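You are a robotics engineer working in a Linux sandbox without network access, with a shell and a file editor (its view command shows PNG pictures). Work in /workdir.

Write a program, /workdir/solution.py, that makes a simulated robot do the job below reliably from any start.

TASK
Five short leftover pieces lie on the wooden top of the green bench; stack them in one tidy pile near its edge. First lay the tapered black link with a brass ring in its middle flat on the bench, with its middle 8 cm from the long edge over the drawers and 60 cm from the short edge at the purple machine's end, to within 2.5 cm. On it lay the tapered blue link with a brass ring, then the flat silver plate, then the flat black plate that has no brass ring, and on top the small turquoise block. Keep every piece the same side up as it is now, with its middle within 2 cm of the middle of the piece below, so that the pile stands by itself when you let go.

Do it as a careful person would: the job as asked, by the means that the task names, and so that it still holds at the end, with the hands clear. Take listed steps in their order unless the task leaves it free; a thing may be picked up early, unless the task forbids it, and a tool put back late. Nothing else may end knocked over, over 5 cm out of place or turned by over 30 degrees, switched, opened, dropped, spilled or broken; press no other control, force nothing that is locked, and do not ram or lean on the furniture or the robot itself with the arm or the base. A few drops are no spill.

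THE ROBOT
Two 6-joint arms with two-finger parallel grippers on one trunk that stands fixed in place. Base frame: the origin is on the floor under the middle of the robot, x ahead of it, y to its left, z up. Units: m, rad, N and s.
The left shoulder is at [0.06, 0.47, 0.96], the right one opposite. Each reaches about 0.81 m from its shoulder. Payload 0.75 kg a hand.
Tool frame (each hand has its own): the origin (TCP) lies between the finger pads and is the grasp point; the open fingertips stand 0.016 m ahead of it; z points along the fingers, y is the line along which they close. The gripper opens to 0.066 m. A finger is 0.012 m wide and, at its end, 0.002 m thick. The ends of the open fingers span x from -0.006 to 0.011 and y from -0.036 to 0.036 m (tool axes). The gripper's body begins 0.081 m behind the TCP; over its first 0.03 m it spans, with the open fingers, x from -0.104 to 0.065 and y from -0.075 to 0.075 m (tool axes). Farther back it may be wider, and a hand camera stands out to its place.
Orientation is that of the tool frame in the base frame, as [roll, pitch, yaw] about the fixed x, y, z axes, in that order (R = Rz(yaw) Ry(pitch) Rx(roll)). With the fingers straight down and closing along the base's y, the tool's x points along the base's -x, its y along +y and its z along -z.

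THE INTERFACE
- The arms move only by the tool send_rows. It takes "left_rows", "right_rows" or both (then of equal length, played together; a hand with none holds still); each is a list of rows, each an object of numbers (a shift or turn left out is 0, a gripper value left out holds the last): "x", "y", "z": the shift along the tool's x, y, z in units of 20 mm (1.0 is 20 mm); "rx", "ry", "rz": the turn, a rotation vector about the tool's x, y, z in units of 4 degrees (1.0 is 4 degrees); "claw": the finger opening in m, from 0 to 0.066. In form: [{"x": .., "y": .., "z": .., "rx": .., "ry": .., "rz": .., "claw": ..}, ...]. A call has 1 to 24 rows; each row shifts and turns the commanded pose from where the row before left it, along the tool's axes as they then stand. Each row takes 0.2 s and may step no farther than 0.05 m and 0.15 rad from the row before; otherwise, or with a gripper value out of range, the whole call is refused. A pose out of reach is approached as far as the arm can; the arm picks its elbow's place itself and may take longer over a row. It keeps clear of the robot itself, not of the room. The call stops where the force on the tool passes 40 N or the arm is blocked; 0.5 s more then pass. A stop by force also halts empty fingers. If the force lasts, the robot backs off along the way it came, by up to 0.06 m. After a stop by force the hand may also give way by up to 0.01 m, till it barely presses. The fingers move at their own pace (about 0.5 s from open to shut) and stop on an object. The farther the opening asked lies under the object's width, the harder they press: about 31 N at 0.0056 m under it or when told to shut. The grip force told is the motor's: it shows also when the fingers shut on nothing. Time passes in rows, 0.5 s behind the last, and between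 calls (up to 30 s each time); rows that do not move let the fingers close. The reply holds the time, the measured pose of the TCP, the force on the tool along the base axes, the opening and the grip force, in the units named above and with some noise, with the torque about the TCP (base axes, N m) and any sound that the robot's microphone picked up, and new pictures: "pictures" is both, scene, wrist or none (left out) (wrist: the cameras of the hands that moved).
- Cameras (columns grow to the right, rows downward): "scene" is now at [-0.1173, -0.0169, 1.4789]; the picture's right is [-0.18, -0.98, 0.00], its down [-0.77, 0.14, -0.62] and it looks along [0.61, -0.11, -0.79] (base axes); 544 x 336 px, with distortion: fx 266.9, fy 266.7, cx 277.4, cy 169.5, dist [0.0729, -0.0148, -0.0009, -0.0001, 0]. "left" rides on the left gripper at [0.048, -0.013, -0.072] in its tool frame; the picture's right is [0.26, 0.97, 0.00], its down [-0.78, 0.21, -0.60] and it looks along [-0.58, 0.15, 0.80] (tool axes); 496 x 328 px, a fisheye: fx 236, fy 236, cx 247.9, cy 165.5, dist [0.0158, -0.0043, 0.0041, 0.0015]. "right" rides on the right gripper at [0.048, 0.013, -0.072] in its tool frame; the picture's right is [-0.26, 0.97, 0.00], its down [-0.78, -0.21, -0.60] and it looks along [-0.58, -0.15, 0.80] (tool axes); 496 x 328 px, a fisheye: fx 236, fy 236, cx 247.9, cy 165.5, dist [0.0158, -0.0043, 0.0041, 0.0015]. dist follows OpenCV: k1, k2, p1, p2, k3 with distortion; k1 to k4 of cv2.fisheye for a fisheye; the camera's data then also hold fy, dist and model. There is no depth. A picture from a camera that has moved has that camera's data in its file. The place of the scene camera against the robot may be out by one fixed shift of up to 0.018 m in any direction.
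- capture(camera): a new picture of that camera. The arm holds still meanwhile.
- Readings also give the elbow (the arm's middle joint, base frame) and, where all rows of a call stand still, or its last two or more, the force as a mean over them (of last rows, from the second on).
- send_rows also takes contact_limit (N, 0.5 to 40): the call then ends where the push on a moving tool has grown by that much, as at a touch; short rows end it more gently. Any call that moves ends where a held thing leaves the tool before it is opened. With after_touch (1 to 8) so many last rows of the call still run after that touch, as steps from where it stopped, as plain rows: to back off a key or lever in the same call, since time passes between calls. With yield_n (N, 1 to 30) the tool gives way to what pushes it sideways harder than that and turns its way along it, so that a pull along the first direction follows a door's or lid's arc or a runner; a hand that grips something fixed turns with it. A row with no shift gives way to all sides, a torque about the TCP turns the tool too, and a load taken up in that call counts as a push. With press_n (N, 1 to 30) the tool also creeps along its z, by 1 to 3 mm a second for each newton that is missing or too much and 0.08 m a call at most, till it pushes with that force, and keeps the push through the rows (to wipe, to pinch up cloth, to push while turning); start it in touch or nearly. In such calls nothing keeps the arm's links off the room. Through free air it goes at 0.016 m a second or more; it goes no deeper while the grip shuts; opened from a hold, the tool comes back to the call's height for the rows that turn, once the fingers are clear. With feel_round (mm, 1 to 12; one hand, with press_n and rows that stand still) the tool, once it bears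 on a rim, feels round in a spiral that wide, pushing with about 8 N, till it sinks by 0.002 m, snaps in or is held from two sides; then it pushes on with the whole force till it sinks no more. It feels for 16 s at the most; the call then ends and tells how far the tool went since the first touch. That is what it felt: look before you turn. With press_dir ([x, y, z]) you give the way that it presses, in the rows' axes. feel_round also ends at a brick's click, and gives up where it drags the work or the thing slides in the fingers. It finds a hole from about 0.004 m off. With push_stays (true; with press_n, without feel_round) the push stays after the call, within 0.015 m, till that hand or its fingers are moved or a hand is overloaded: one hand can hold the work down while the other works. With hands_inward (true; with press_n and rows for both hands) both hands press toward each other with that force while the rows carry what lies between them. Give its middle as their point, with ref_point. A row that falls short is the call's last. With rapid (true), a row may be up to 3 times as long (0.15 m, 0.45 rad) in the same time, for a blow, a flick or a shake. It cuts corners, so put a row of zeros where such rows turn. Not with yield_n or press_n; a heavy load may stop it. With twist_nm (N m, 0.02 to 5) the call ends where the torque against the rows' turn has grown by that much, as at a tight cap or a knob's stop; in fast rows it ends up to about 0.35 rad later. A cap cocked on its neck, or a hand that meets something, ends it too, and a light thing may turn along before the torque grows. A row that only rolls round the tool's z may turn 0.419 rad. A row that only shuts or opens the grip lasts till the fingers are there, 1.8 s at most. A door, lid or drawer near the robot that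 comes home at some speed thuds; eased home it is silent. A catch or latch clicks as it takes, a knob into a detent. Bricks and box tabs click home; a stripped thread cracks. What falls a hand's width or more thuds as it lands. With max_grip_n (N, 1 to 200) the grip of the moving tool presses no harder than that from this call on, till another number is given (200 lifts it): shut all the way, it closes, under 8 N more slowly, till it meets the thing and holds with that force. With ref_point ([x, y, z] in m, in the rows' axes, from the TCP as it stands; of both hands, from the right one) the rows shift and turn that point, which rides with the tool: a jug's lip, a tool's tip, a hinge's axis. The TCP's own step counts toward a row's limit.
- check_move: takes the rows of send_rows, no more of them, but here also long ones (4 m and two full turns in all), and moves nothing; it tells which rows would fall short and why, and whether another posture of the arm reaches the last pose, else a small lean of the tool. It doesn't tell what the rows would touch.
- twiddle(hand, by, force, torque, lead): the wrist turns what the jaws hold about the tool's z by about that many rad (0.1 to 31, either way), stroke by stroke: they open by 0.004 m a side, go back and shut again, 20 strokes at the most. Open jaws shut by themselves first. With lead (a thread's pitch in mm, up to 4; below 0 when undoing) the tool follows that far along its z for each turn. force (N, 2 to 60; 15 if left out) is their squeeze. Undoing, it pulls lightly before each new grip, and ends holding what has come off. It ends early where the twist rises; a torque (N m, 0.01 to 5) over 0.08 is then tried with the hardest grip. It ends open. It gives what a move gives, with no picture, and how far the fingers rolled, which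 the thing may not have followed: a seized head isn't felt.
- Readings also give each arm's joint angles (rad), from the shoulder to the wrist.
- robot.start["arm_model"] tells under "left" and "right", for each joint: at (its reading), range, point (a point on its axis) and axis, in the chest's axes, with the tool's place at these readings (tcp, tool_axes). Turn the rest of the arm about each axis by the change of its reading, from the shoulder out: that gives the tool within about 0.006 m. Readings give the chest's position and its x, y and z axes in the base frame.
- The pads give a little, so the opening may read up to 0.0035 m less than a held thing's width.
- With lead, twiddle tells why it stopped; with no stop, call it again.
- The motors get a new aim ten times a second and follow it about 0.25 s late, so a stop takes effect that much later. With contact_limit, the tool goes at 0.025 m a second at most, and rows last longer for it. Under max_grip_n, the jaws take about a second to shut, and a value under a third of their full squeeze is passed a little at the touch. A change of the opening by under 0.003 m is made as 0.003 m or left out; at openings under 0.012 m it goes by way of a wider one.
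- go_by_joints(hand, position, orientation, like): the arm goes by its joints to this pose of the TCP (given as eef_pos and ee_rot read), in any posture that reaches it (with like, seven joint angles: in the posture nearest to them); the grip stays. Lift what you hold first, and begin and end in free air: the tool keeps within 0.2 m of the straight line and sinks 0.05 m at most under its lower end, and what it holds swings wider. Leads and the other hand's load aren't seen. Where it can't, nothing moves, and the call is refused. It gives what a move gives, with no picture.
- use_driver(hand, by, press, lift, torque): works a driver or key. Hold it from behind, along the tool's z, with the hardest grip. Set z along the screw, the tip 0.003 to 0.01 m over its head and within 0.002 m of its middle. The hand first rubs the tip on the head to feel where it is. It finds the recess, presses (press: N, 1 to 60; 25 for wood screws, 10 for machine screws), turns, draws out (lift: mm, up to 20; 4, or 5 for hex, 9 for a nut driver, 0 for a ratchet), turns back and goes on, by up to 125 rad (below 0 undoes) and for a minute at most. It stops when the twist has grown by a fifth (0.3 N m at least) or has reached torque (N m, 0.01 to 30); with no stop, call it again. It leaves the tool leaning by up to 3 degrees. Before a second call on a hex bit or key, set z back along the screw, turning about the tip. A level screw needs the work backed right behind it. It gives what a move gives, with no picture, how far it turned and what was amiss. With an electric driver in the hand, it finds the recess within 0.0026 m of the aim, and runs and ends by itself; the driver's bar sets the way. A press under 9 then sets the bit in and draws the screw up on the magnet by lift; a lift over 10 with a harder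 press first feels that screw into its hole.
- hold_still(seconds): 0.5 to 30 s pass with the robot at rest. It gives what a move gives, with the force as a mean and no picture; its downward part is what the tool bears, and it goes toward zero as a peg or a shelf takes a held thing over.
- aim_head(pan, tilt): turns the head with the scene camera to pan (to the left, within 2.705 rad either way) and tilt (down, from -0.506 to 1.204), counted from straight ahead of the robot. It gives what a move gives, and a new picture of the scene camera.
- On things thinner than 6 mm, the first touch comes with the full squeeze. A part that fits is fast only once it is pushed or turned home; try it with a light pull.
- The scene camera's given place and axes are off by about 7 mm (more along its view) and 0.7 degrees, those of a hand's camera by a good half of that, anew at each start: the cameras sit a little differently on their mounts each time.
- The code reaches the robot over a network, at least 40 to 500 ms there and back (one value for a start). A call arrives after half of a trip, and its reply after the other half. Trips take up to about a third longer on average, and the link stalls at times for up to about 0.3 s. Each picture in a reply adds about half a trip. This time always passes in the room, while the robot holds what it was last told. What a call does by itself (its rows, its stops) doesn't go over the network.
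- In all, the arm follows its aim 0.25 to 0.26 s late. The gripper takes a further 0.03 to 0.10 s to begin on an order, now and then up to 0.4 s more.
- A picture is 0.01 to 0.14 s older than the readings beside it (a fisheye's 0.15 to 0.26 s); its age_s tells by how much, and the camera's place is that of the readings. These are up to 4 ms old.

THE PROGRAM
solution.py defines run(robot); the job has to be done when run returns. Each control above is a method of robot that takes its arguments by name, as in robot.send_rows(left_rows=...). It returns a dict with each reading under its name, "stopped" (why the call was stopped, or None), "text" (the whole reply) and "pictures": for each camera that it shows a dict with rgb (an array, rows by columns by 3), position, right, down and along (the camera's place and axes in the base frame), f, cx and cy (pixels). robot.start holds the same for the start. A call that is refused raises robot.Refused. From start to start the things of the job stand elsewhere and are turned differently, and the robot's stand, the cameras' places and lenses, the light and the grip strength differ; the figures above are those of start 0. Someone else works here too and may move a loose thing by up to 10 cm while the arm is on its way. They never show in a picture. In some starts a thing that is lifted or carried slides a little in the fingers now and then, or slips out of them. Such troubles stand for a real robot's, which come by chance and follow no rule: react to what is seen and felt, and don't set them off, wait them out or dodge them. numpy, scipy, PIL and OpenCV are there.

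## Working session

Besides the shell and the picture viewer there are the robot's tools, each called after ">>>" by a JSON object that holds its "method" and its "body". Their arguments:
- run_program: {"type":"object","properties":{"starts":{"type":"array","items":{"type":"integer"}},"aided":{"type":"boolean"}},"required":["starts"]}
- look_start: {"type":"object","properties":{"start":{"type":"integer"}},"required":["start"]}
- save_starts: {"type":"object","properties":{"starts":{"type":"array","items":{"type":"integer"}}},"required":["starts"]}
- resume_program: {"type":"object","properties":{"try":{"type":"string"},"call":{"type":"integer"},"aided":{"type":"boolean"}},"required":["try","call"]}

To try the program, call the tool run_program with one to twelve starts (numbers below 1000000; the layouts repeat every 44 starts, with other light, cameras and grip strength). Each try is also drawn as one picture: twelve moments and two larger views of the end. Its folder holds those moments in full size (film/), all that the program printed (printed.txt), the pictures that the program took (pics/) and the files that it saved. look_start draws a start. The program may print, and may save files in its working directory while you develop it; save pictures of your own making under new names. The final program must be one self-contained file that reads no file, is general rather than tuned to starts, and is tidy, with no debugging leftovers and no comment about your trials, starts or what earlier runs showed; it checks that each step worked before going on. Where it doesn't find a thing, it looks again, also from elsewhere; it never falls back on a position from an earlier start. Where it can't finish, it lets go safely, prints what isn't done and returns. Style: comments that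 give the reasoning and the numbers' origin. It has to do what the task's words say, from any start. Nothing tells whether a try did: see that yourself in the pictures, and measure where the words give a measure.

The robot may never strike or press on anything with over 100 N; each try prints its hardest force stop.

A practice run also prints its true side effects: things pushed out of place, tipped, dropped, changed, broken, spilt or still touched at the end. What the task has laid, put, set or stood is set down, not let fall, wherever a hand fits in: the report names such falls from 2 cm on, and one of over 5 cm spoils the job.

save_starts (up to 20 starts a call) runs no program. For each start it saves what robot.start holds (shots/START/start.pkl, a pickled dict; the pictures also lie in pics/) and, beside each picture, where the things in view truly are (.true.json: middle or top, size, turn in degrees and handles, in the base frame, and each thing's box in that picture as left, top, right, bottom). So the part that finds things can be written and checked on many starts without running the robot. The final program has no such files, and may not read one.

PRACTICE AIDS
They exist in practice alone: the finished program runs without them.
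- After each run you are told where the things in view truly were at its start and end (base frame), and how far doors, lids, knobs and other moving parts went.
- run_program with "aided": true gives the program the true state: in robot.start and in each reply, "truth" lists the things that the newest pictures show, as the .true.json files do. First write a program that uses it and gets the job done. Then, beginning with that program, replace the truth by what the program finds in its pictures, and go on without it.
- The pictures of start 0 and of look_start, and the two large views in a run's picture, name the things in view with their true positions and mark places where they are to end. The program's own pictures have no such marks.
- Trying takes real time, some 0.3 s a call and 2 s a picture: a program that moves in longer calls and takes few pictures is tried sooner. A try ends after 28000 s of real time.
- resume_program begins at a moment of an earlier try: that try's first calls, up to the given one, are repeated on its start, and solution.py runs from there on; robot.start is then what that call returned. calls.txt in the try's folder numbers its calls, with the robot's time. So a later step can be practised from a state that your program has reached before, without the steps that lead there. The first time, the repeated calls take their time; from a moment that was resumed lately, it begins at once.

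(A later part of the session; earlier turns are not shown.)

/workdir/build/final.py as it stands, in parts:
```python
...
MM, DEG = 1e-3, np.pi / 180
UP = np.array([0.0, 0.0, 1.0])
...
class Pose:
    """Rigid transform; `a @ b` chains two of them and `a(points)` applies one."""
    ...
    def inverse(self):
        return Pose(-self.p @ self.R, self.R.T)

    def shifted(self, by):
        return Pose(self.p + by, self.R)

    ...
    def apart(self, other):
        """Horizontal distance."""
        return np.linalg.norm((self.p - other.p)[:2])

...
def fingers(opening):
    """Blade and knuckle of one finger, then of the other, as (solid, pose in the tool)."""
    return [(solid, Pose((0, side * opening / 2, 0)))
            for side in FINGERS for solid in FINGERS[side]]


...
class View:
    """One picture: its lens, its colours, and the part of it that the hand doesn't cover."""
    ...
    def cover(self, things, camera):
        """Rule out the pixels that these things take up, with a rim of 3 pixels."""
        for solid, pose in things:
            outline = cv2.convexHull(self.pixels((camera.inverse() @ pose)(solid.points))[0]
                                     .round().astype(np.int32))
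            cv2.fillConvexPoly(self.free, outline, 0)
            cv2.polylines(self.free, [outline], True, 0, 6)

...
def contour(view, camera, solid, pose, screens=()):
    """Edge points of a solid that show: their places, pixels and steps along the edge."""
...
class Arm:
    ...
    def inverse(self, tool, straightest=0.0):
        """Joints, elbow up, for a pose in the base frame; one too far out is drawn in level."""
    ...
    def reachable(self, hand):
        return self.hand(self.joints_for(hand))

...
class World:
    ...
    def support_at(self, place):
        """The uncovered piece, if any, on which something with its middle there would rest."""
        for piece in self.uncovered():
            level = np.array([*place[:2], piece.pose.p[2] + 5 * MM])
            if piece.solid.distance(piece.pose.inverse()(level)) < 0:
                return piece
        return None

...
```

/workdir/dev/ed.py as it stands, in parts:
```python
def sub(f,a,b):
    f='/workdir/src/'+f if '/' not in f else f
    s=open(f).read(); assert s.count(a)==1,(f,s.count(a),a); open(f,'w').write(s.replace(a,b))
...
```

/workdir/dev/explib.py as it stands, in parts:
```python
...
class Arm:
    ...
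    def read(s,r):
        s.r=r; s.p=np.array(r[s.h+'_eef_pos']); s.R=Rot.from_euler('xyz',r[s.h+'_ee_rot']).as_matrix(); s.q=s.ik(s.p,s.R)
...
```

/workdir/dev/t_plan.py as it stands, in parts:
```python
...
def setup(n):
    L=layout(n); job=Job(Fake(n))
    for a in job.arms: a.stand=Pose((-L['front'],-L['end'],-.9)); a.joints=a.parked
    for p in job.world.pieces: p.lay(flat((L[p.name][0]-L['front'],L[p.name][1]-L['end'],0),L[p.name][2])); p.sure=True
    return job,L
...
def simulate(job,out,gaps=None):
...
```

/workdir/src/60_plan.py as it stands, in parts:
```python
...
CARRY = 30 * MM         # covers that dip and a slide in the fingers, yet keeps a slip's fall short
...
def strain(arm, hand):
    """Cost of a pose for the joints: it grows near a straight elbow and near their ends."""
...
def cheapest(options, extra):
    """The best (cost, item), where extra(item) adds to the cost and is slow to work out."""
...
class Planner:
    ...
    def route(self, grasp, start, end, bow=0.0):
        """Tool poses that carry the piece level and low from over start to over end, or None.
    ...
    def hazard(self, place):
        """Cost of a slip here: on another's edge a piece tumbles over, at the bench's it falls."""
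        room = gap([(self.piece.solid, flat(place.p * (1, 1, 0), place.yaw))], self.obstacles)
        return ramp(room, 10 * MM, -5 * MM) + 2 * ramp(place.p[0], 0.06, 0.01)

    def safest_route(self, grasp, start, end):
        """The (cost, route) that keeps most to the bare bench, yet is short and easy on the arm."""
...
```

```bash
cd /workdir; export PYTHONPATH=$PYTHONPATH:dev; nproc; cat > dev/t_aside.py <<'E'
from t_plan import *
def main(n):
    job,L=setup(n); out=[]; res=[]
    def cb(job,pl,g,place):
        if place.p[2]<MM: return
        arm=g.arm; under=pl.piece and job.world.support_at(place.p)
        view=View(arm.robot.start['pictures'][arm.side]); view.cover(fingers(pl.piece.solid.size[1]),arm.mount); view.cover([(pl.piece.solid,g.hold.inverse())],arm.mount)
        def cost(aside):
            hand = aside.shifted(CARRY * UP) @ g.hold
            shown = len(contour(view, hand @ arm.mount, under.solid, under.pose)[0])
            return strain(arm, hand) + 30 * (1 - shown / len(under.solid.points)) + 20 * aside.apart(place) + 3 * pl.hazard(aside)
        asides = [place @ Pose((x * MM, y * MM, 0)) for x in (-60, -30, 0, 30, 60) for y in (-55, -40, 0, 40, 55) if x or y]
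        start=pl.piece.pose; opts=[(cost(a),a) for a in asides]; s=pl.piece.name[:3]
        for extra in (lambda a:0 if pl.route(g,start,a) else np.inf, lambda a:2*pl.safest_route(g,start,a)[0]):
            t=time.time(); a=cheapest(opts,extra)[1]; t=time.time()-t
            hands=pl.safest_route(g,start,a)[1]
            hz=sum(pl.hazard(arm.reachable(h)@g.hold.inverse()) for h in hands)
            shown=len(contour(view,a.shifted(CARRY*UP)@g.hold@arm.mount,under.solid,under.pose)[0])/len(under.solid.points)
            s+=' (%d,%d h%.1f s%.2f%s)'%(*((a.p-place.p)[:2]*1e3).round(),hz,shown,' %.0fs'%t if t>3 else '')
        b=s.split(' (')
        if b[1][:-1] not in b[2] or hz>1.5: res.append(s)
    simulate(job,out,cb)
    return '%d %s'%(n,' | '.join(res))
from multiprocessing import Pool
with Pool(4) as p:
    for r in p.imap(main,range(44)): print(r,flush=True)
E
OMP_NUM_THREADS=1 timeout 570 python dev/t_aside.py
```

```text
2
0 
1 
2 
3 sil (55,-60 h1.7 s0.43) (55,-60 h1.7 s0.43)
4 
5 bla (-55,0 h6.1 s0.46) (55,60 h0.2 s0.34 3s)
6 bla (-55,0 h7.7 s0.45) (55,60 h0.1 s0.34) | tur (55,30 h0.0 s0.48) (55,60 h0.0 s0.45)
7 
8 
9 sil (55,0 h0.0 s0.35) (55,-30 h0.0 s0.30)
10 
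11 sil (55,0 h0.0 s0.35) (55,-30 h0.0 s0.30)
12 bla (-55,-30 h7.9 s0.41) (55,60 h0.2 s0.27 9s)
13 sil (55,0 h0.0 s0.35) (55,-30 h0.0 s0.30)
14 
15 
16 
17 blu (55,-60 h1.8 s0.51) (55,60 h0.0 s0.32 5s)
18 
19 
20 
21 bla (-55,30 h3.8 s0.45) (55,60 h0.1 s0.38 4s)
22 sil (55,30 h5.3 s0.56) (55,30 h5.3 s0.56 9s) | bla (-55,30 h4.1 s0.45) (40,60 h1.3 s0.30 6s)
23 blu (55,-30 h1.3 s0.46) (55,-60 h1.7 s0.45) | sil (55,0 h2.3 s0.35) (55,0 h2.3 s0.35 5s)
24 bla (-55,0 h5.4 s0.46) (55,60 h0.0 s0.34)
25 bla (-55,0 h7.1 s0.44) (55,60 h0.0 s0.34)
26 
27 bla (-55,-30 h8.3 s0.45) (55,30 h0.0 s0.38 5s)
28 blu (55,60 h3.8 s0.55) (40,60 h2.2 s0.34) | bla (-55,0 h7.5 s0.50) (55,60 h2.1 s0.47 7s)
29 
30 sil (-55,30 h6.9 s0.45) (55,0 h0.0 s0.35)
31 
32 
33 bla (-55,0 h5.9 s0.46) (55,60 h0.1 s0.34 3s)
34 
35 sil (55,60 h3.1 s0.42) (55,60 h3.1 s0.42 3s) | bla (55,30 h0.1 s0.38) (55,60 h0.0 s0.38)
36 
37 
38 
39 
40 blu (55,60 h6.6 s0.39) (55,60 h6.6 s0.39 5s) | bla (-55,-30 h12.6 s0.45) (0,60 h2.4 s0.12 9s)
41 sil (-55,30 h7.7 s0.41) (55,-30 h0.0 s0.25)
42 bla (-55,30 h4.9 s0.45) (55,60 h0.0 s0.38)
43 bla (-55,-30 h13.9 s0.45) (55,30 h1.1 s0.38)
```

```bash
cd /workdir; export PYTHONPATH=$PYTHONPATH:dev; python - <<'E'
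s=open('dev/t_aside.py').read()
s=s.replace('30 * (1 - shown / len(under.solid.points))','3 * len(under.solid.points) / (shown + 1)')
s=s.replace('for x in (-60, -30, 0, 30, 60) for y in (-55, -40, 0, 40, 55)','for x in (-90,-60, -30, 0, 30, 60,90) for y in (-75,-55, -40, 0, 40, 55,75)')
s=s.replace('(lambda a:0 if pl.route(g,start,a) else np.inf, lambda a:2*pl.safest_route(g,start,a)[0])','(lambda a:2*pl.safest_route(g,start,a)[0],)')
s=s.replace("if b[1][:-1] not in b[2] or hz>1.5: res.append(s)","res.append(s)").replace('Pool(4)','Pool(2)')
open('dev/t_aside2.py','w').write(s)
E
OMP_NUM_THREADS=1 timeout 575 python dev/t_aside2.py
```

```text
0 blu (55,60 h0.0 s0.51) | sil (55,-90 h0.0 s0.36) | bla (55,90 h0.0 s0.45) | tur (75,90 h0.0 s0.75)
1 blu (55,60 h0.8 s0.45) | sil (55,-60 h0.0 s0.37) | bla (55,60 h0.0 s0.27 3s) | tur (55,30 h0.0 s0.66)
2 blu (55,60 h0.0 s0.39) | sil (75,-90 h0.0 s0.44) | bla (75,60 h0.0 s0.58) | tur (75,60 h0.0 s0.75)
3 blu (75,30 h0.0 s0.61) | sil (75,-60 h1.8 s0.61) | bla (75,30 h0.0 s0.45) | tur (75,60 h0.0 s0.75)
4 blu (55,60 h0.0 s0.39) | sil (75,-90 h0.0 s0.44) | bla (55,30 h0.0 s0.45) | tur (75,60 h0.0 s0.66)
5 blu (55,60 h0.0 s0.39) | sil (75,-90 h0.0 s0.59) | bla (55,60 h0.2 s0.34) | tur (75,60 h0.0 s0.66)
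6 blu (55,60 h0.0 s0.39) | sil (55,30 h0.0 s0.57) | bla (55,60 h0.1 s0.34) | tur (75,60 h0.0 s0.59)
7 blu (55,90 h0.3 s0.39) | sil (75,-30 h0.0 s0.61) | bla (75,60 h0.0 s0.75) | tur (75,0 h0.0 s0.59)
8 blu (75,60 h0.0 s0.64) | sil (75,-90 h0.0 s0.43) | bla (75,60 h0.3 s0.58) | tur (75,60 h0.0 s0.75)
9 blu (75,60 h0.0 s0.64) | sil (75,-30 h0.0 s0.35) | bla (55,30 h0.0 s0.53) | tur (75,-30 h0.0 s0.75)
10 blu (75,30 h0.0 s0.61) | sil (75,-90 h0.0 s0.66) | bla (75,30 h0.0 s0.66) | tur (75,60 h0.0 s0.75)
11 blu (75,60 h0.0 s0.64) | sil (75,-30 h0.0 s0.34) | bla (55,30 h0.0 s0.52) | tur (75,-30 h0.0 s0.70)
12 blu (55,60 h0.0 s0.45) | sil (55,-90 h0.0 s0.48) | bla (55,60 h0.2 s0.27 6s) | tur (55,60 h0.0 s0.45)
13 blu (75,60 h0.0 s0.64) | sil (75,-30 h0.0 s0.34) | bla (55,30 h0.0 s0.52) | tur (75,-30 h0.0 s0.66)
14 blu (55,60 h0.5 s0.39) | sil (75,-90 h0.0 s0.45 3s) | bla (75,60 h0.0 s0.58) | tur (75,60 h0.0 s0.75)
15 blu (75,30 h1.5 s0.61) | sil (75,-60 h0.0 s0.61) | bla (75,30 h0.0 s0.45) | tur (75,60 h0.0 s0.75)
16 blu (55,60 h0.0 s0.45) | sil (55,-60 h0.0 s0.39) | bla (75,60 h0.0 s0.66) | tur (75,60 h0.0 s0.75)
17 blu (55,60 h0.0 s0.32 5s) | sil (75,0 h0.0 s0.39) | bla (75,90 h0.9 s0.75) | tur (75,-30 h0.0 s0.70)
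18 blu (75,-60 h0.0 s0.64) | sil (75,0 h0.0 s0.39) | bla (75,90 h0.0 s0.75) | tur (75,-60 h0.0 s0.66)
19 blu (75,30 h0.0 s0.61) | sil (75,-90 h1.4 s0.66) | bla (55,0 h0.0 s0.47) | tur (55,30 h0.0 s0.55)
20 blu (55,30 h0.0 s0.43) | sil (75,-90 h0.0 s0.66) | bla (55,30 h0.5 s0.45) | tur (55,30 h0.0 s0.55)
21 blu (55,60 h0.0 s0.45) | sil (55,-90 h0.0 s0.48) | bla (55,90 h0.0 s0.32 3s) | tur (55,60 h0.0 s0.46)
22 blu (55,60 h0.4 s0.45) | sil (55,30 h5.3 s0.56 7s) | bla (40,90 h0.4 s0.28) | tur (55,60 h0.0 s0.66)
23 blu (75,-30 h2.2 s0.53) | sil (75,-30 h2.3 s0.35 3s) | bla (55,60 h0.0 s0.55) | tur (75,90 h0.0 s0.75)
24 blu (55,60 h0.0 s0.39) | sil (75,30 h0.0 s0.59) | bla (55,60 h0.0 s0.34) | tur (75,60 h0.0 s0.75)
25 blu (55,60 h0.0 s0.51) | sil (55,-90 h0.0 s0.36) | bla (55,60 h0.0 s0.34) | tur (75,60 h0.0 s0.75)
26 blu (75,30 h0.0 s0.61) | sil (75,-60 h0.0 s0.61) | bla (75,30 h0.0 s0.45) | tur (55,30 h0.0 s0.55)
27 blu (75,60 h0.0 s0.50) | sil (55,30 h0.0 s0.57) | bla (55,30 h0.0 s0.38 4s) | tur (75,60 h0.0 s0.75)
28 blu (40,90 h2.1 s0.35) | sil (55,-90 h0.0 s0.47) | bla (40,90 h0.4 s0.20 5s) | tur (55,90 h0.0 s0.71)
29 blu (75,-60 h0.0 s0.64) | sil (75,0 h0.0 s0.39) | bla (75,60 h0.0 s0.75) | tur (75,-30 h0.0 s0.70)
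30 blu (75,60 h0.0 s0.64) | sil (75,-30 h0.0 s0.35) | bla (55,30 h0.0 s0.52) | tur (75,60 h0.0 s0.66)
31 blu (55,60 h0.0 s0.45) | sil (55,-90 h0.0 s0.48) | bla (55,90 h0.0 s0.32) | tur (75,60 h0.0 s0.75)
32 blu (75,30 h0.0 s0.52) | sil (75,-60 h0.0 s0.61) | bla (75,30 h0.0 s0.66) | tur (55,30 h0.0 s0.53)
33 blu (55,60 h0.0 s0.39) | sil (75,-90 h0.0 s0.59) | bla (55,60 h0.1 s0.34) | tur (75,60 h0.0 s0.75)
34 blu (55,60 h0.1 s0.45) | sil (55,-60 h0.0 s0.38) | bla (55,60 h0.0 s0.27 3s) | tur (75,60 h0.0 s0.75)
35 blu (55,60 h0.0 s0.39) | sil (75,30 h1.0 s0.48) | bla (75,60 h0.0 s0.58) | tur (75,60 h0.0 s0.75)
36 blu (75,60 h0.0 s0.64) | sil (75,60 h0.0 s0.61) | bla (75,30 h0.0 s0.45) | tur (55,30 h0.0 s0.54)
37 blu (75,30 h0.0 s0.61) | sil (75,-60 h0.0 s0.61) | bla (75,30 h0.0 s0.45) | tur (55,30 h0.0 s0.52)
38 blu (55,60 h0.0 s0.45) | sil (55,-60 h0.0 s0.37) | bla (55,60 h0.0 s0.27) | tur (75,60 h0.0 s0.66)
39 blu (55,60 h0.2 s0.46) | sil (55,-60 h0.0 s0.37) | bla (55,60 h0.0 s0.47) | tur (55,-60 h0.0 s0.45)
40 blu (55,60 h6.6 s0.39) | sil (55,0 h0.0 s0.42) | bla (0,90 h0.7 s0.23 6s) | tur (75,60 h0.0 s0.59)
41 blu (55,90 h0.0 s0.66) | sil (55,-30 h0.0 s0.25) | bla (55,60 h0.0 s0.56) | tur (55,-60 h0.0 s0.74)
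42 blu (55,60 h0.0 s0.45) | sil (55,-90 h0.0 s0.49) | bla (55,90 h0.0 s0.32) | tur (75,60 h0.0 s0.75)
43 blu (75,60 h0.0 s0.50) | sil (75,-90 h0.0 s0.59) | bla (55,30 h1.1 s0.38 3s) | tur (75,60 h0.0 s0.75)
```

```bash
cd /workdir; export PYTHONPATH=$PYTHONPATH:dev; python - <<'E'
from ed import *
sub('70_job.py','''            return strain(grasp.arm, hand) + 30 * (1 - shown / len(under.solid.points)) \\
                + 20 * aside.apart(place) + 3 * planner.hazard(aside)
''','''            return strain(grasp.arm, hand) + 3 * len(under.solid.points) / (shown + 1) \\
                + 20 * aside.apart(place) + 3 * planner.hazard(aside)
''')
E
./build.sh dev; awk 'length>100' build/final.py | head; python dev/unused.py
```

```text
never read: ['_', 'run']
```

>>> {"method": "run_program", "body": {"starts": [533,534,540,549,550,556,568,569,571,567,545,558], "aided": true}}

```text
start 533: the program ran to its end; ended at 620 s after 293 calls; force stops 0; side effects: none; picture: runs/029_start533/film.png
truly, at the start (base frame, m): rocker link middle [0.484, 0.04, 0.908], turned 90.0 degrees; wheel bench middle [0.694, 0.3, 0.45], turned -90.0 degrees; rocker link middle [0.413, 0.225, 0.908], turned 90.0 degrees; brake adapter middle [0.536, -0.135, 0.905], turned 90.0 degrees; brake adapter middle [0.531, 0.295, 0.905], turned -180.0 degrees; hose block middle [0.549, 0.166, 0.91], turned 90.0 degrees; spoke clamp jaw middle [0.572, -0.28, 0.965], slid to 0.0 (shut 0.0, open 0.034); gauge needle middle [0.772, 0.195, 1.07], turned to 135.0 degrees (shut 0.0, open 270.0); rotor feeler middle [0.764, 0.175, 0.995], slid to 0.0 (shut 0.0, open 0.02); spoke clamp lever middle [0.64, -0.28, 1.002], turned to 0.0 degrees (shut 0.0, open 60.0)
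truly, at the end (base frame, m): rocker link middle [0.434, 0.099, 0.908], turned 90.0 degrees; wheel bench middle [0.694, 0.3, 0.45], turned -90.0 degrees; rocker link middle [0.436, 0.097, 0.924], turned 90.0 degrees; brake adapter middle [0.435, 0.099, 0.937], turned 91.0 degrees; brake adapter middle [0.435, 0.098, 0.947], turned 91.0 degrees; hose block middle [0.437, 0.097, 0.962], turned 90.0 degrees; spoke tension meter middle [0.45, 0.647, 0.91], turned -90.0 degrees; red spoke key middle [0.45, 0.8, 0.904], turned -70.0 degrees
truly, parts that move: spoke clamp jaw slides from 0 (shut) to 34 (open) mm: 0 at the start, 0 to 0 on the way, 0 at the end; gauge needle turns from 0 (shut) to 270 (open) degrees: 135 at the start, 135 to 135 on the way, 135 at the end; rotor feeler slides from 0 (shut) to 20 (open) mm: 0 at the start, 0 to 0 on the way, 0 at the end; spoke clamp lever turns from 0 (shut) to 60 (open) degrees: 0 at the start, 0 to 0 on the way, 0 at the end; spoke threader crank turns from 0 (shut) to 360 (open) degrees: 0 at the start, 0 to 0 on the way, 0 at the end; rotor on the gauge turns from 0 (shut) to 360 (open) degrees: 0 at the start, 0 to 0 on the way, 0 at the end; wheel bench upper right drawer slides from 0 (shut) to 380 (open) mm: 0 at the start, 0 to 0 on the way, 0 at the end; wheel bench lower right drawer slides from 0 (shut) to 380 (open) mm: 0 at the start, 0 to 0 on the way, 0 at the end
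Setback: the fingers didn't get round the black link
Setback: the silver plate isn't where it was
The pile stands.

start 534: the program ran to its end; ended at 594 s after 277 calls; force stops 0; side effects: none; picture: runs/029_start534/film.png
truly, at the start (base frame, m): rocker link middle [0.378, 0.015, 0.908], turned 90.0 degrees; wheel bench middle [0.694, 0.3, 0.45], turned -90.0 degrees; rocker link middle [0.479, 0.262, 0.908], turned 90.0 degrees; brake adapter middle [0.51, -0.122, 0.905], turned 90.0 degrees; brake adapter middle [0.408, 0.285, 0.905], turned -180.0 degrees; hose block middle [0.618, 0.091, 0.91], turned 90.0 degrees; spoke clamp jaw middle [0.572, -0.28, 0.965], slid to 0.0 (shut 0.0, open 0.034); gauge needle middle [0.772, 0.195, 1.07], turned to 135.0 degrees (shut 0.0, open 270.0); rotor feeler middle [0.764, 0.175, 0.995], slid to 0.0 (shut 0.0, open 0.02); spoke clamp lever middle [0.64, -0.28, 1.002], turned to 0.0 degrees (shut 0.0, open 60.0)
truly, at the end (base frame, m): rocker link middle [0.434, 0.1, 0.908], turned 90.0 degrees; wheel bench middle [0.694, 0.3, 0.45], turned -90.0 degrees; rocker link middle [0.434, 0.099, 0.924], turned 90.0 degrees; brake adapter middle [0.435, 0.097, 0.937], turned 90.0 degrees; brake adapter middle [0.436, 0.094, 0.947], turned -90.0 degrees; hose block middle [0.437, 0.097, 0.962], turned 91.0 degrees; spoke tension meter middle [0.45, 0.656, 0.91], turned -90.0 degrees; red spoke key middle [0.45, 0.8, 0.904], turned -70.0 degrees
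truly, parts that move: spoke clamp jaw slides from 0 (shut) to 34 (open) mm: 0 at the start, 0 to 0 on the way, 0 at the end; gauge needle turns from 0 (shut) to 270 (open) degrees: 135 at the start, 135 to 135 on the way, 135 at the end; rotor feeler slides from 0 (shut) to 20 (open) mm: 0 at the start, 0 to 0 on the way, 0 at the end; spoke clamp lever turns from 0 (shut) to 60 (open) degrees: 0 at the start, 0 to 0 on the way, 0 at the end; rim feeler slides from 0 (shut) to 20 (open) mm: 0 at the start, 0 to 0 on the way, 0 at the end; wheel bench upper right drawer slides from 0 (shut) to 380 (open) mm: 0 at the start, 0 to 0 on the way, 0 at the end; wheel bench lower right drawer slides from 0 (shut) to 380 (open) mm: 0 at the start, 0 to 0 on the way, 0 at the end; thread rolling die turns from 0 (shut) to 360 (open) degrees: 0 at the start, 0 to 0 on the way, 0 at the end
Setback: the silver plate isn't where it was
The pile stands.

start 540: the program ran to its end; ended at 390 s after 218 calls; force stops 3, the hardest at 40 N; side effects: none; picture: runs/029_start540/film.png
truly, at the start (base frame, m): rocker link middle [0.499, 0.153, 0.908], turned 90.0 degrees; wheel bench middle [0.694, 0.25, 0.45], turned -90.0 degrees; rocker link middle [0.429, 0.225, 0.908], turned 90.0 degrees; brake adapter middle [0.48, -0.106, 0.905], turned 90.0 degrees; brake adapter middle [0.554, 0.342, 0.905], turned -180.0 degrees; hose block middle [0.496, 0.264, 0.91], turned 90.0 degrees; spoke threader crank middle [0.6, -0.503, 0.944], turned to 0.0 degrees (shut 0.0, open 360.0); spoke clamp jaw middle [0.572, -0.33, 0.965], slid to 0.0 (shut 0.0, open 0.034); thread rolling die middle [0.614, -0.404, 0.962], turned to 0.0 degrees (shut 0.0, open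 360.0); spoke clamp lever middle [0.64, -0.33, 1.002], turned to 0.0 degrees (shut 0.0, open 60.0); spoke tension meter middle [0.45, 0.633, 0.91], turned -90.0 degrees
truly, at the end (base frame, m): rocker link middle [0.433, 0.049, 0.908], turned 90.0 degrees; wheel bench middle [0.694, 0.25, 0.45], turned -90.0 degrees; rocker link middle [0.434, 0.047, 0.924], turned 91.0 degrees; brake adapter middle [0.435, 0.048, 0.937], turned 91.0 degrees; brake adapter middle [0.434, 0.049, 0.947], turned 91.0 degrees; hose block middle [0.436, 0.05, 0.962], turned 90.0 degrees; spoke tension meter middle [0.45, 0.633, 0.91], turned -90.0 degrees; red spoke key middle [0.45, 0.75, 0.904], turned -70.0 degrees; rim feeler middle [0.638, 0.83, 1.09], slid to 0.0 (shut 0.0, open 0.02)
truly, parts that move: spoke threader crank turns from 0 (shut) to 360 (open) degrees: 0 at the start, 0 to 0 on the way, 0 at the end; spoke clamp jaw slides from 0 (shut) to 34 (open) mm: 0 at the start, 0 to 0 on the way, 0 at the end; thread rolling die turns from 0 (shut) to 360 (open) degrees: 0 at the start, 0 to 0 on the way, 0 at the end; spoke clamp lever turns from 0 (shut) to 60 (open) degrees: 0 at the start, 0 to 0 on the way, 0 at the end; rim feeler slides from 0 (shut) to 20 (open) mm: 0 at the start, 0 to 0 on the way, 0 at the end; rotor feeler slides from 0 (shut) to 20 (open) mm: 0 at the start, 0 to 0 on the way, 0 at the end; rotor on the gauge turns from 0 (shut) to 360 (open) degrees: 0 at the start, 0 to 0 on the way, 0 at the end; wheel bench upper right drawer slides from 0 (shut) to 380 (open) mm: 0 at the start, 0 to 0 on the way, 0 at the end
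The pile stands.

start 549: the program ran to its end; ended at 412 s after 222 calls; force stops 0; side effects: none; picture: runs/029_start549/film.png
truly, at the start (base frame, m): rocker link middle [0.383, 0.019, 0.908], turned 90.0 degrees; wheel bench middle [0.694, 0.25, 0.45], turned -90.0 degrees; rocker link middle [0.455, 0.23, 0.908], turned 90.0 degrees; brake adapter middle [0.412, -0.106, 0.905], turned 90.0 degrees; brake adapter middle [0.524, 0.389, 0.905], turned -180.0 degrees; hose block middle [0.547, 0.248, 0.91], turned 90.0 degrees; spoke clamp jaw middle [0.572, -0.33, 0.965], slid to 0.0 (shut 0.0, open 0.034)
truly, at the end (base frame, m): rocker link middle [0.432, 0.047, 0.908], turned 91.0 degrees; wheel bench middle [0.694, 0.25, 0.45], turned -90.0 degrees; rocker link middle [0.433, 0.046, 0.924], turned 90.0 degrees; brake adapter middle [0.431, 0.047, 0.937], turned 91.0 degrees; brake adapter middle [0.431, 0.045, 0.947], turned -89.0 degrees; hose block middle [0.431, 0.042, 0.962], turned 90.0 degrees; spoke tension meter middle [0.45, 0.624, 0.91], turned -90.0 degrees; red spoke key middle [0.45, 0.75, 0.904], turned -70.0 degrees; rim feeler middle [0.638, 0.83, 1.09], slid to 0.0 (shut 0.0, open 0.02)
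truly, parts that move: spoke clamp jaw slides from 0 (shut) to 34 (open) mm: 0 at the start, 0 to 0 on the way, 0 at the end; spoke threader crank turns from 0 (shut) to 360 (open) degrees: 0 at the start, 0 to 0 on the way, 0 at the end; rim feeler slides from 0 (shut) to 20 (open) mm: 0 at the start, 0 to 0 on the way, 0 at the end; rotor feeler slides from 0 (shut) to 20 (open) mm: 0 at the start, 0 to 0 on the way, 0 at the end; wheel bench upper right drawer slides from 0 (shut) to 380 (open) mm: 0 at the start, 0 to 0 on the way, 0 at the end; spoke clamp lever turns from 0 (shut) to 60 (open) degrees: 0 at the start, 0 to 0 on the way, 0 at the end; wheel bench lower right drawer slides from 0 (shut) to 380 (open) mm: 0 at the start, 0 to 0 on the way, 0 at the end; rotor on the gauge turns from 0 (shut) to 360 (open) degrees: 0 at the start, 0 to 0 on the way, 0 at the end
The pile stands.

start 550: the program ran to its end; ended at 438 s after 234 calls; force stops 0; side effects: none; picture: runs/029_start550/film.png
truly, at the start (base frame, m): rocker link middle [0.437, 0.055, 0.908], turned 90.0 degrees; wheel bench middle [0.744, 0.3, 0.45], turned -90.0 degrees; rocker link middle [0.471, 0.222, 0.908], turned 90.0 degrees; brake adapter middle [0.419, -0.114, 0.905], turned 90.0 degrees; brake adapter middle [0.532, 0.436, 0.905], turned -180.0 degrees; hose block middle [0.573, 0.148, 0.91], turned 90.0 degrees; spoke clamp jaw middle [0.622, -0.28, 0.965], slid to 0.0 (shut 0.0, open 0.034)
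truly, at the end (base frame, m): rocker link middle [0.482, 0.099, 0.908], turned 89.0 degrees; wheel bench middle [0.744, 0.3, 0.45], turned -90.0 degrees; rocker link middle [0.483, 0.097, 0.924], turned 90.0 degrees; brake adapter middle [0.485, 0.095, 0.937], turned 91.0 degrees; brake adapter middle [0.486, 0.096, 0.947], turned 92.0 degrees; hose block middle [0.488, 0.092, 0.962], turned 92.0 degrees; red spoke key middle [0.5, 0.8, 0.904], turned -70.0 degrees; spoke tension meter middle [0.528, 0.6, 0.91], turned -90.0 degrees
truly, parts that move: spoke clamp jaw slides from 0 (shut) to 34 (open) mm: 0 at the start, 0 to 0 on the way, 0 at the end; rotor feeler slides from 0 (shut) to 20 (open) mm: 0 at the start, 0 to 0 on the way, 0 at the end; wheel bench upper right drawer slides from 0 (shut) to 380 (open) mm: 0 at the start, 0 to 0 on the way, 0 at the end; spoke clamp lever turns from 0 (shut) to 60 (open) degrees: 0 at the start, 0 to 0 on the way, 0 at the end; wheel bench lower right drawer slides from 0 (shut) to 380 (open) mm: 0 at the start, 0 to 0 on the way, 0 at the end; rotor on the gauge turns from 0 (shut) to 360 (open) degrees: 0 at the start, 0 to 0 on the way, 0 at the end; spoke threader crank turns from 0 (shut) to 360 (open) degrees: 0 at the start, 0 to 0 on the way, 0 at the end; wheel bench upper left drawer slides from 0 (shut) to 380 (open) mm: 0 at the start, 0 to 0 on the way, 0 at the end
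Setback: stopped in row 6 (left hand): the held thing left the tool; the commanded pose is now the measured one
The pile stands.

start 556: the program ran to its end; ended at 431 s after 203 calls; force stops 0; side effects: none; picture: runs/029_start556/film.png
truly, at the start (base frame, m): rocker link middle [0.49, -0.067, 0.908], turned 90.0 degrees; wheel bench middle [0.744, 0.2, 0.45], turned -90.0 degrees; rocker link middle [0.426, 0.154, 0.908], turned 90.0 degrees; brake adapter middle [0.531, -0.241, 0.905], turned 90.0 degrees; brake adapter middle [0.569, 0.299, 0.905], turned -180.0 degrees; hose block middle [0.561, 0.066, 0.91], turned 90.0 degrees; spoke threader crank middle [0.65, -0.553, 0.944], turned to 0.0 degrees (shut 0.0, open 360.0); thread rolling die middle [0.664, -0.454, 0.962], turned to 0.0 degrees (shut 0.0, open 360.0); spoke clamp jaw middle [0.622, -0.38, 0.965], slid to 0.0 (shut 0.0, open 0.034)
truly, at the end (base frame, m): rocker link middle [0.484, 0.005, 0.908], turned 89.0 degrees; wheel bench middle [0.744, 0.2, 0.45], turned -90.0 degrees; rocker link middle [0.483, 0.004, 0.924], turned 89.0 degrees; brake adapter middle [0.483, 0.007, 0.937], turned 90.0 degrees; brake adapter middle [0.484, 0.006, 0.947], turned 89.0 degrees; hose block middle [0.484, 0.007, 0.962], turned 89.0 degrees; red spoke key middle [0.5, 0.7, 0.904], turned -70.0 degrees; spoke tension meter middle [0.5, 0.546, 0.91], turned -90.0 degrees
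truly, parts that move: spoke threader crank turns from 0 (shut) to 360 (open) degrees: 0 at the start, 0 to 0 on the way, 0 at the end; thread rolling die turns from 0 (shut) to 360 (open) degrees: 0 at the start, 0 to 0 on the way, 0 at the end; spoke clamp jaw slides from 0 (shut) to 34 (open) mm: 0 at the start, 0 to 0 on the way, 0 at the end; spoke clamp lever turns from 0 (shut) to 60 (open) degrees: 0 at the start, 0 to 0 on the way, 0 at the end; wheel bench upper right drawer slides from 0 (shut) to 380 (open) mm: 0 at the start, 0 to 0 on the way, 0 at the end; rotor feeler slides from 0 (shut) to 20 (open) mm: 0 at the start, 0 to 0 on the way, 0 at the end; rotor on the gauge turns from 0 (shut) to 360 (open) degrees: 0 at the start, 0 to 0 on the way, 0 at the end; wheel bench lower right drawer slides from 0 (shut) to 380 (open) mm: 0 at the start, 0 to 0 on the way, 0 at the end
The pile stands.

start 568: the program ran to its end; ended at 547 s after 233 calls; force stops 0; side effects: none; picture: runs/029_start568/film.png
truly, at the start (base frame, m): rocker link middle [0.57, 0.089, 0.908], turned 90.0 degrees; wheel bench middle [0.694, 0.3, 0.45], turned -90.0 degrees; rocker link middle [0.364, 0.291, 0.908], turned 90.0 degrees; brake adapter middle [0.411, -0.106, 0.905], turned 90.0 degrees; brake adapter middle [0.519, 0.337, 0.905], turned -180.0 degrees; hose block middle [0.5, 0.21, 0.91], turned 90.0 degrees; spoke threader crank middle [0.6, -0.453, 0.944], turned to 0.0 degrees (shut 0.0, open 360.0); spoke clamp jaw middle [0.572, -0.28, 0.965], slid to 0.0 (shut 0.0, open 0.034); spoke clamp lever middle [0.64, -0.28, 1.002], turned to 0.0 degrees (shut 0.0, open 60.0); spoke tension meter middle [0.45, 0.696, 0.91], turned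 -90.0 degrees; gauge needle middle [0.772, 0.195, 1.07], turned to 135.0 degrees (shut 0.0, open 270.0); rotor feeler middle [0.764, 0.175, 0.995], slid to 0.0 (shut 0.0, open 0.02)
truly, at the end (base frame, m): rocker link middle [0.434, 0.1, 0.908], turned 91.0 degrees; wheel bench middle [0.694, 0.3, 0.45], turned -90.0 degrees; rocker link middle [0.435, 0.1, 0.924], turned 91.0 degrees; brake adapter middle [0.435, 0.097, 0.937], turned 91.0 degrees; brake adapter middle [0.437, 0.095, 0.947], turned -91.0 degrees; hose block middle [0.437, 0.093, 0.962], turned 89.0 degrees; spoke tension meter middle [0.45, 0.696, 0.91], turned -90.0 degrees; red spoke key middle [0.45, 0.8, 0.904], turned -70.0 degrees
truly, parts that move: spoke threader crank turns from 0 (shut) to 360 (open) degrees: 0 at the start, 0 to 0 on the way, 0 at the end; spoke clamp jaw slides from 0 (shut) to 34 (open) mm: 0 at the start, 0 to 0 on the way, 0 at the end; spoke clamp lever turns from 0 (shut) to 60 (open) degrees: 0 at the start, 0 to 0 on the way, 0 at the end; gauge needle turns from 0 (shut) to 270 (open) degrees: 135 at the start, 135 to 135 on the way, 135 at the end; rotor feeler slides from 0 (shut) to 20 (open) mm: 0 at the start, 0 to 0 on the way, 0 at the end; rotor on the gauge turns from 0 (shut) to 360 (open) degrees: 0 at the start, 0 to 0 on the way, 0 at the end; wheel bench upper right drawer slides from 0 (shut) to 380 (open) mm: 0 at the start, 0 to 0 on the way, 0 at the end; wheel bench lower right drawer slides from 0 (shut) to 380 (open) mm: 0 at the start, 0 to 0 on the way, 0 at the end
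Setback: the black link isn't where it was
Setback: the blue link isn't where it was
The pile stands.

start 569: the program ran to its end; ended at 418 s after 205 calls; force stops 0; side effects: none; picture: runs/029_start569/film.png
truly, at the start (base frame, m): rocker link middle [0.445, -0.065, 0.908], turned 90.0 degrees; wheel bench middle [0.644, 0.1, 0.45], turned -90.0 degrees; rocker link middle [0.387, 0.095, 0.908], turned 90.0 degrees; brake adapter middle [0.466, -0.208, 0.905], turned 90.0 degrees; brake adapter middle [0.594, 0.081, 0.905], turned -180.0 degrees; hose block middle [0.526, -0.041, 0.91], turned 90.0 degrees; spoke clamp jaw middle [0.522, -0.48, 0.965], slid to 0.0 (shut 0.0, open 0.034); spoke tension meter middle [0.506, 0.4, 0.91], turned -90.0 degrees; spoke clamp lever middle [0.59, -0.48, 1.002], turned to 0.0 degrees (shut 0.0, open 60.0); rotor feeler middle [0.714, -0.025, 0.995], slid to 0.0 (shut 0.0, open 0.02); wheel bench upper right drawer middle [0.541, -0.264, 0.714], slid to 0.0 (shut 0.0, open 0.38); gauge needle middle [0.722, -0.005, 1.07], turned to 135.0 degrees (shut 0.0, open 270.0)
truly, at the end (base frame, m): rocker link middle [0.381, -0.096, 0.908], turned 91.0 degrees; wheel bench middle [0.644, 0.1, 0.45], turned -90.0 degrees; rocker link middle [0.382, -0.099, 0.924], turned 91.0 degrees; brake adapter middle [0.381, -0.099, 0.937], turned 91.0 degrees; brake adapter middle [0.381, -0.101, 0.947], turned 92.0 degrees; hose block middle [0.383, -0.098, 0.962], turned 92.0 degrees; red spoke key middle [0.4, 0.6, 0.904], turned -70.0 degrees; spoke threader crank middle [0.55, -0.653, 0.944], turned to 0.0 degrees (shut 0.0, open 360.0); spoke clamp jaw middle [0.522, -0.48, 0.965], slid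 to 0.0 (shut 0.0, open 0.034); thread rolling die middle [0.564, -0.554, 0.962], turned to 0.0 degrees (shut 0.0, open 360.0); spoke clamp lever middle [0.59, -0.48, 1.002], turned to 0.0 degrees (shut 0.0, open 60.0)
truly, parts that move: spoke clamp jaw slides from 0 (shut) to 34 (open) mm: 0 at the start, 0 to 0 on the way, 0 at the end; spoke clamp lever turns from 0 (shut) to 60 (open) degrees: 0 at the start, 0 to 0 on the way, 0 at the end; rotor feeler slides from 0 (shut) to 20 (open) mm: 0 at the start, 0 to 0 on the way, 0 at the end; wheel bench upper right drawer slides from 0 (shut) to 380 (open) mm: 0 at the start, 0 to 0 on the way, 0 at the end; gauge needle turns from 0 (shut) to 270 (open) degrees: 135 at the start, 135 to 135 on the way, 135 at the end; rim feeler slides from 0 (shut) to 20 (open) mm: 0 at the start, 0 to 0 on the way, 0 at the end; spoke threader crank turns from 0 (shut) to 360 (open) degrees: 0 at the start, 0 to 0 on the way, 0 at the end; thread rolling die turns from 0 (shut) to 360 (open) degrees: 0 at the start, 0 to 0 on the way, 0 at the end
The pile stands.

start 571: the program ran to its end; ended at 419 s after 210 calls; force stops 0; side effects: none; picture: runs/029_start571/film.png
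truly, at the start (base frame, m): rocker link middle [0.379, -0.021, 0.908], turned 90.0 degrees; wheel bench middle [0.694, 0.3, 0.45], turned -90.0 degrees; rocker link middle [0.546, 0.191, 0.908], turned 90.0 degrees; brake adapter middle [0.482, -0.187, 0.905], turned 90.0 degrees; brake adapter middle [0.387, 0.238, 0.905], turned -180.0 degrees; hose block middle [0.57, 0.088, 0.91], turned 90.0 degrees; spoke clamp jaw middle [0.572, -0.28, 0.965], slid to 0.0 (shut 0.0, open 0.034); spoke clamp lever middle [0.64, -0.28, 1.002], turned to 0.0 degrees (shut 0.0, open 60.0)
truly, at the end (base frame, m): rocker link middle [0.432, 0.095, 0.908], turned 91.0 degrees; wheel bench middle [0.694, 0.3, 0.45], turned -90.0 degrees; rocker link middle [0.433, 0.093, 0.924], turned 92.0 degrees; brake adapter middle [0.433, 0.097, 0.937], turned 91.0 degrees; brake adapter middle [0.435, 0.097, 0.947], turned -89.0 degrees; hose block middle [0.437, 0.096, 0.962], turned 92.0 degrees; red spoke key middle [0.45, 0.8, 0.904], turned -70.0 degrees; spoke tension meter middle [0.487, 0.6, 0.91], turned -90.0 degrees; rim feeler middle [0.638, 0.88, 1.09], slid to 0.0 (shut 0.0, open 0.02)
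truly, parts that move: spoke clamp jaw slides from 0 (shut) to 34 (open) mm: 0 at the start, 0 to 0 on the way, 0 at the end; spoke clamp lever turns from 0 (shut) to 60 (open) degrees: 0 at the start, 0 to 0 on the way, 0 at the end; spoke threader crank turns from 0 (shut) to 360 (open) degrees: 0 at the start, 0 to 0 on the way, 0 at the end; rim feeler slides from 0 (shut) to 20 (open) mm: 0 at the start, 0 to 0 on the way, 0 at the end; wheel bench upper right drawer slides from 0 (shut) to 380 (open) mm: 0 at the start, 0 to 0 on the way, 0 at the end; rotor feeler slides from 0 (shut) to 20 (open) mm: 0 at the start, 0 to 0 on the way, 0 at the end; thread rolling die turns from 0 (shut) to 360 (open) degrees: 0 at the start, 0 to 0 on the way, 0 at the end; wheel bench lower right drawer slides from 0 (shut) to 380 (open) mm: 0 at the start, 0 to 0 on the way, 0 at the end
The pile stands.

start 567: the program ran to its end; ended at 674 s after 308 calls; force stops 0; side effects: none; picture: runs/029_start567/film.png
truly, at the start (base frame, m): rocker link middle [0.508, -0.103, 0.908], turned 90.0 degrees; wheel bench middle [0.694, 0.15, 0.45], turned -90.0 degrees; rocker link middle [0.417, 0.139, 0.908], turned 90.0 degrees; brake adapter middle [0.522, -0.329, 0.905], turned 90.0 degrees; brake adapter middle [0.493, 0.181, 0.905], turned -180.0 degrees; hose block middle [0.639, -0.135, 0.91], turned 90.0 degrees; spoke clamp jaw middle [0.572, -0.43, 0.965], slid to 0.0 (shut 0.0, open 0.034); spoke clamp lever middle [0.64, -0.43, 1.002], turned to 0.0 degrees (shut 0.0, open 60.0)
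truly, at the end (base frame, m): rocker link middle [0.431, -0.046, 0.908], turned 90.0 degrees; wheel bench middle [0.694, 0.15, 0.45], turned -90.0 degrees; rocker link middle [0.431, -0.047, 0.924], turned 90.0 degrees; brake adapter middle [0.432, -0.047, 0.937], turned 90.0 degrees; brake adapter middle [0.434, -0.047, 0.947], turned 90.0 degrees; hose block middle [0.435, -0.045, 0.962], turned 91.0 degrees; red spoke key middle [0.45, 0.65, 0.904], turned -70.0 degrees; rim feeler middle [0.638, 0.73, 1.09], slid to 0.0 (shut 0.0, open 0.02); spoke threader crank middle [0.6, -0.603, 0.944], turned to 0.0 degrees (shut 0.0, open 360.0); spoke tension meter middle [0.532, 0.45, 0.91], turned -90.0 degrees
truly, parts that move: spoke clamp jaw slides from 0 (shut) to 34 (open) mm: 0 at the start, 0 to 0 on the way, 0 at the end; spoke clamp lever turns from 0 (shut) to 60 (open) degrees: 0 at the start, 0 to 0 on the way, 0 at the end; rim feeler slides from 0 (shut) to 20 (open) mm: 0 at the start, 0 to 0 on the way, 0 at the end; spoke threader crank turns from 0 (shut) to 360 (open) degrees: 0 at the start, 0 to 0 on the way, 0 at the end; thread rolling die turns from 0 (shut) to 360 (open) degrees: 0 at the start, 0 to 0 on the way, 0 at the end; rotor feeler slides from 0 (shut) to 20 (open) mm: 0 at the start, 0 to 0 on the way, 0 at the end; rotor on the gauge turns from 0 (shut) to 360 (open) degrees: 0 at the start, 0 to 0 on the way, 0 at the end; wheel bench upper right drawer slides from 0 (shut) to 380 (open) mm: 0 at the start, 0 to 0 on the way, 0 at the end
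The pile stands.

start 545: the program ran to its end; ended at 380 s after 199 calls; force stops 0; side effects: none; picture: runs/029_start545/film.png
truly, at the start (base frame, m): rocker link middle [0.34, -0.215, 0.908], turned 90.0 degrees; wheel bench middle [0.594, 0.05, 0.45], turned -90.0 degrees; rocker link middle [0.401, 0.092, 0.908], turned 90.0 degrees; brake adapter middle [0.424, -0.223, 0.905], turned 90.0 degrees; brake adapter middle [0.29, 0.152, 0.905], turned -180.0 degrees; hose block middle [0.54, -0.143, 0.91], turned 90.0 degrees; spoke tension meter middle [0.35, 0.389, 0.91], turned -90.0 degrees; gauge needle middle [0.672, -0.055, 1.07], turned to 135.0 degrees (shut 0.0, open 270.0); rotor feeler middle [0.664, -0.075, 0.995], slid to 0.0 (shut 0.0, open 0.02); spoke clamp jaw middle [0.472, -0.53, 0.965], slid to 0.0 (shut 0.0, open 0.034); spoke clamp lever middle [0.54, -0.53, 1.002], turned to 0.0 degrees (shut 0.0, open 60.0)
truly, at the end (base frame, m): rocker link middle [0.329, -0.149, 0.908], turned 89.0 degrees; wheel bench middle [0.594, 0.05, 0.45], turned -90.0 degrees; rocker link middle [0.332, -0.147, 0.924], turned 88.0 degrees; brake adapter middle [0.332, -0.147, 0.937], turned 87.0 degrees; brake adapter middle [0.331, -0.15, 0.947], turned -93.0 degrees; hose block middle [0.329, -0.149, 0.962], turned 87.0 degrees; red spoke key middle [0.35, 0.55, 0.904], turned -70.0 degrees; spoke threader crank middle [0.5, -0.703, 0.944], turned to 0.0 degrees (shut 0.0, open 360.0); spoke clamp jaw middle [0.472, -0.53, 0.965], slid to 0.0 (shut 0.0, open 0.034); thread rolling die middle [0.514, -0.604, 0.962], turned to 0.0 degrees (shut 0.0, open 360.0); spoke clamp lever middle [0.54, -0.53, 1.002], turned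 to 0.0 degrees (shut 0.0, open 60.0); spoke tension meter middle [0.35, 0.389, 0.91], turned -90.0 degrees
truly, parts that move: gauge needle turns from 0 (shut) to 270 (open) degrees: 135 at the start, 135 to 135 on the way, 135 at the end; rotor feeler slides from 0 (shut) to 20 (open) mm: 0 at the start, 0 to 0 on the way, 0 at the end; spoke clamp jaw slides from 0 (shut) to 34 (open) mm: 0 at the start, 0 to 0 on the way, 0 at the end; spoke clamp lever turns from 0 (shut) to 60 (open) degrees: 0 at the start, 0 to 0 on the way, 0 at the end; rim feeler slides from 0 (shut) to 20 (open) mm: 0 at the start, 0 to 0 on the way, 0 at the end; spoke threader crank turns from 0 (shut) to 360 (open) degrees: 0 at the start, 0 to 0 on the way, 0 at the end; thread rolling die turns from 0 (shut) to 360 (open) degrees: 0 at the start, 0 to 0 on the way, 0 at the end; wheel bench upper right drawer slides from 0 (shut) to 380 (open) mm: 0 at the start, 0 to 0 on the way, 0 at the end
The pile stands.

start 558: the program ran to its end; ended at 549 s after 246 calls; force stops 0; side effects: none; picture: runs/029_start558/film.png
truly, at the start (base frame, m): rocker link middle [0.453, -0.058, 0.908], turned 90.0 degrees; wheel bench middle [0.594, 0.15, 0.45], turned -90.0 degrees; rocker link middle [0.349, 0.074, 0.908], turned 90.0 degrees; brake adapter middle [0.416, -0.206, 0.905], turned 90.0 degrees; brake adapter middle [0.518, 0.228, 0.905], turned -180.0 degrees; hose block middle [0.45, 0.056, 0.91], turned 90.0 degrees; spoke tension meter middle [0.425, 0.45, 0.91], turned -90.0 degrees; spoke clamp jaw middle [0.472, -0.43, 0.965], slid to 0.0 (shut 0.0, open 0.034); gauge needle middle [0.672, 0.045, 1.07], turned to 135.0 degrees (shut 0.0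, open 270.0); rotor feeler middle [0.664, 0.025, 0.995], slid to 0.0 (shut 0.0, open 0.02); spoke clamp lever middle [0.54, -0.43, 1.002], turned to 0.0 degrees (shut 0.0, open 60.0)
truly, at the end (base frame, m): rocker link middle [0.332, -0.049, 0.908], turned 90.0 degrees; wheel bench middle [0.594, 0.15, 0.45], turned -90.0 degrees; rocker link middle [0.333, -0.051, 0.924], turned 90.0 degrees; brake adapter middle [0.334, -0.05, 0.937], turned 89.0 degrees; brake adapter middle [0.334, -0.048, 0.947], turned 88.0 degrees; hose block middle [0.334, -0.051, 0.962], turned 87.0 degrees; red spoke key middle [0.35, 0.65, 0.904], turned -70.0 degrees; rim feeler middle [0.538, 0.73, 1.09], slid to 0.0 (shut 0.0, open 0.02); spoke threader crank middle [0.5, -0.603, 0.944], turned to 0.0 degrees (shut 0.0, open 360.0); spoke tension meter middle [0.425, 0.45, 0.91], turned -90.0 degrees; thread rolling die middle [0.514, -0.504, 0.962], turned to 0.0 degrees (shut 0.0, open 360.0); spoke clamp jaw middle [0.472, -0.43, 0.965], slid to 0.0 (shut 0.0, open 0.034); spoke clamp lever middle [0.54, -0.43, 1.002], turned to 0.0 degrees (shut 0.0, open 60.0)
truly, parts that move: spoke clamp jaw slides from 0 (shut) to 34 (open) mm: 0 at the start, 0 to 0 on the way, 0 at the end; gauge needle turns from 0 (shut) to 270 (open) degrees: 135 at the start, 135 to 135 on the way, 135 at the end; rotor feeler slides from 0 (shut) to 20 (open) mm: 0 at the start, 0 to 0 on the way, 0 at the end; spoke clamp lever turns from 0 (shut) to 60 (open) degrees: 0 at the start, 0 to 0 on the way, 0 at the end; thread rolling die turns from 0 (shut) to 360 (open) degrees: 0 at the start, 0 to 0 on the way, 0 at the end; spoke threader crank turns from 0 (shut) to 360 (open) degrees: 0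 at the start, 0 to 0 on the way, 0 at the end; rim feeler slides from 0 (shut) to 20 (open) mm: 0 at the start, 0 to 0 on the way, 0 at the end; rotor on the gauge turns from 0 (shut) to 360 (open) degrees: 0 at the start, 0 to 0 on the way, 0 at the end
Setback: the black plate isn't where it was
The pile stands.
```

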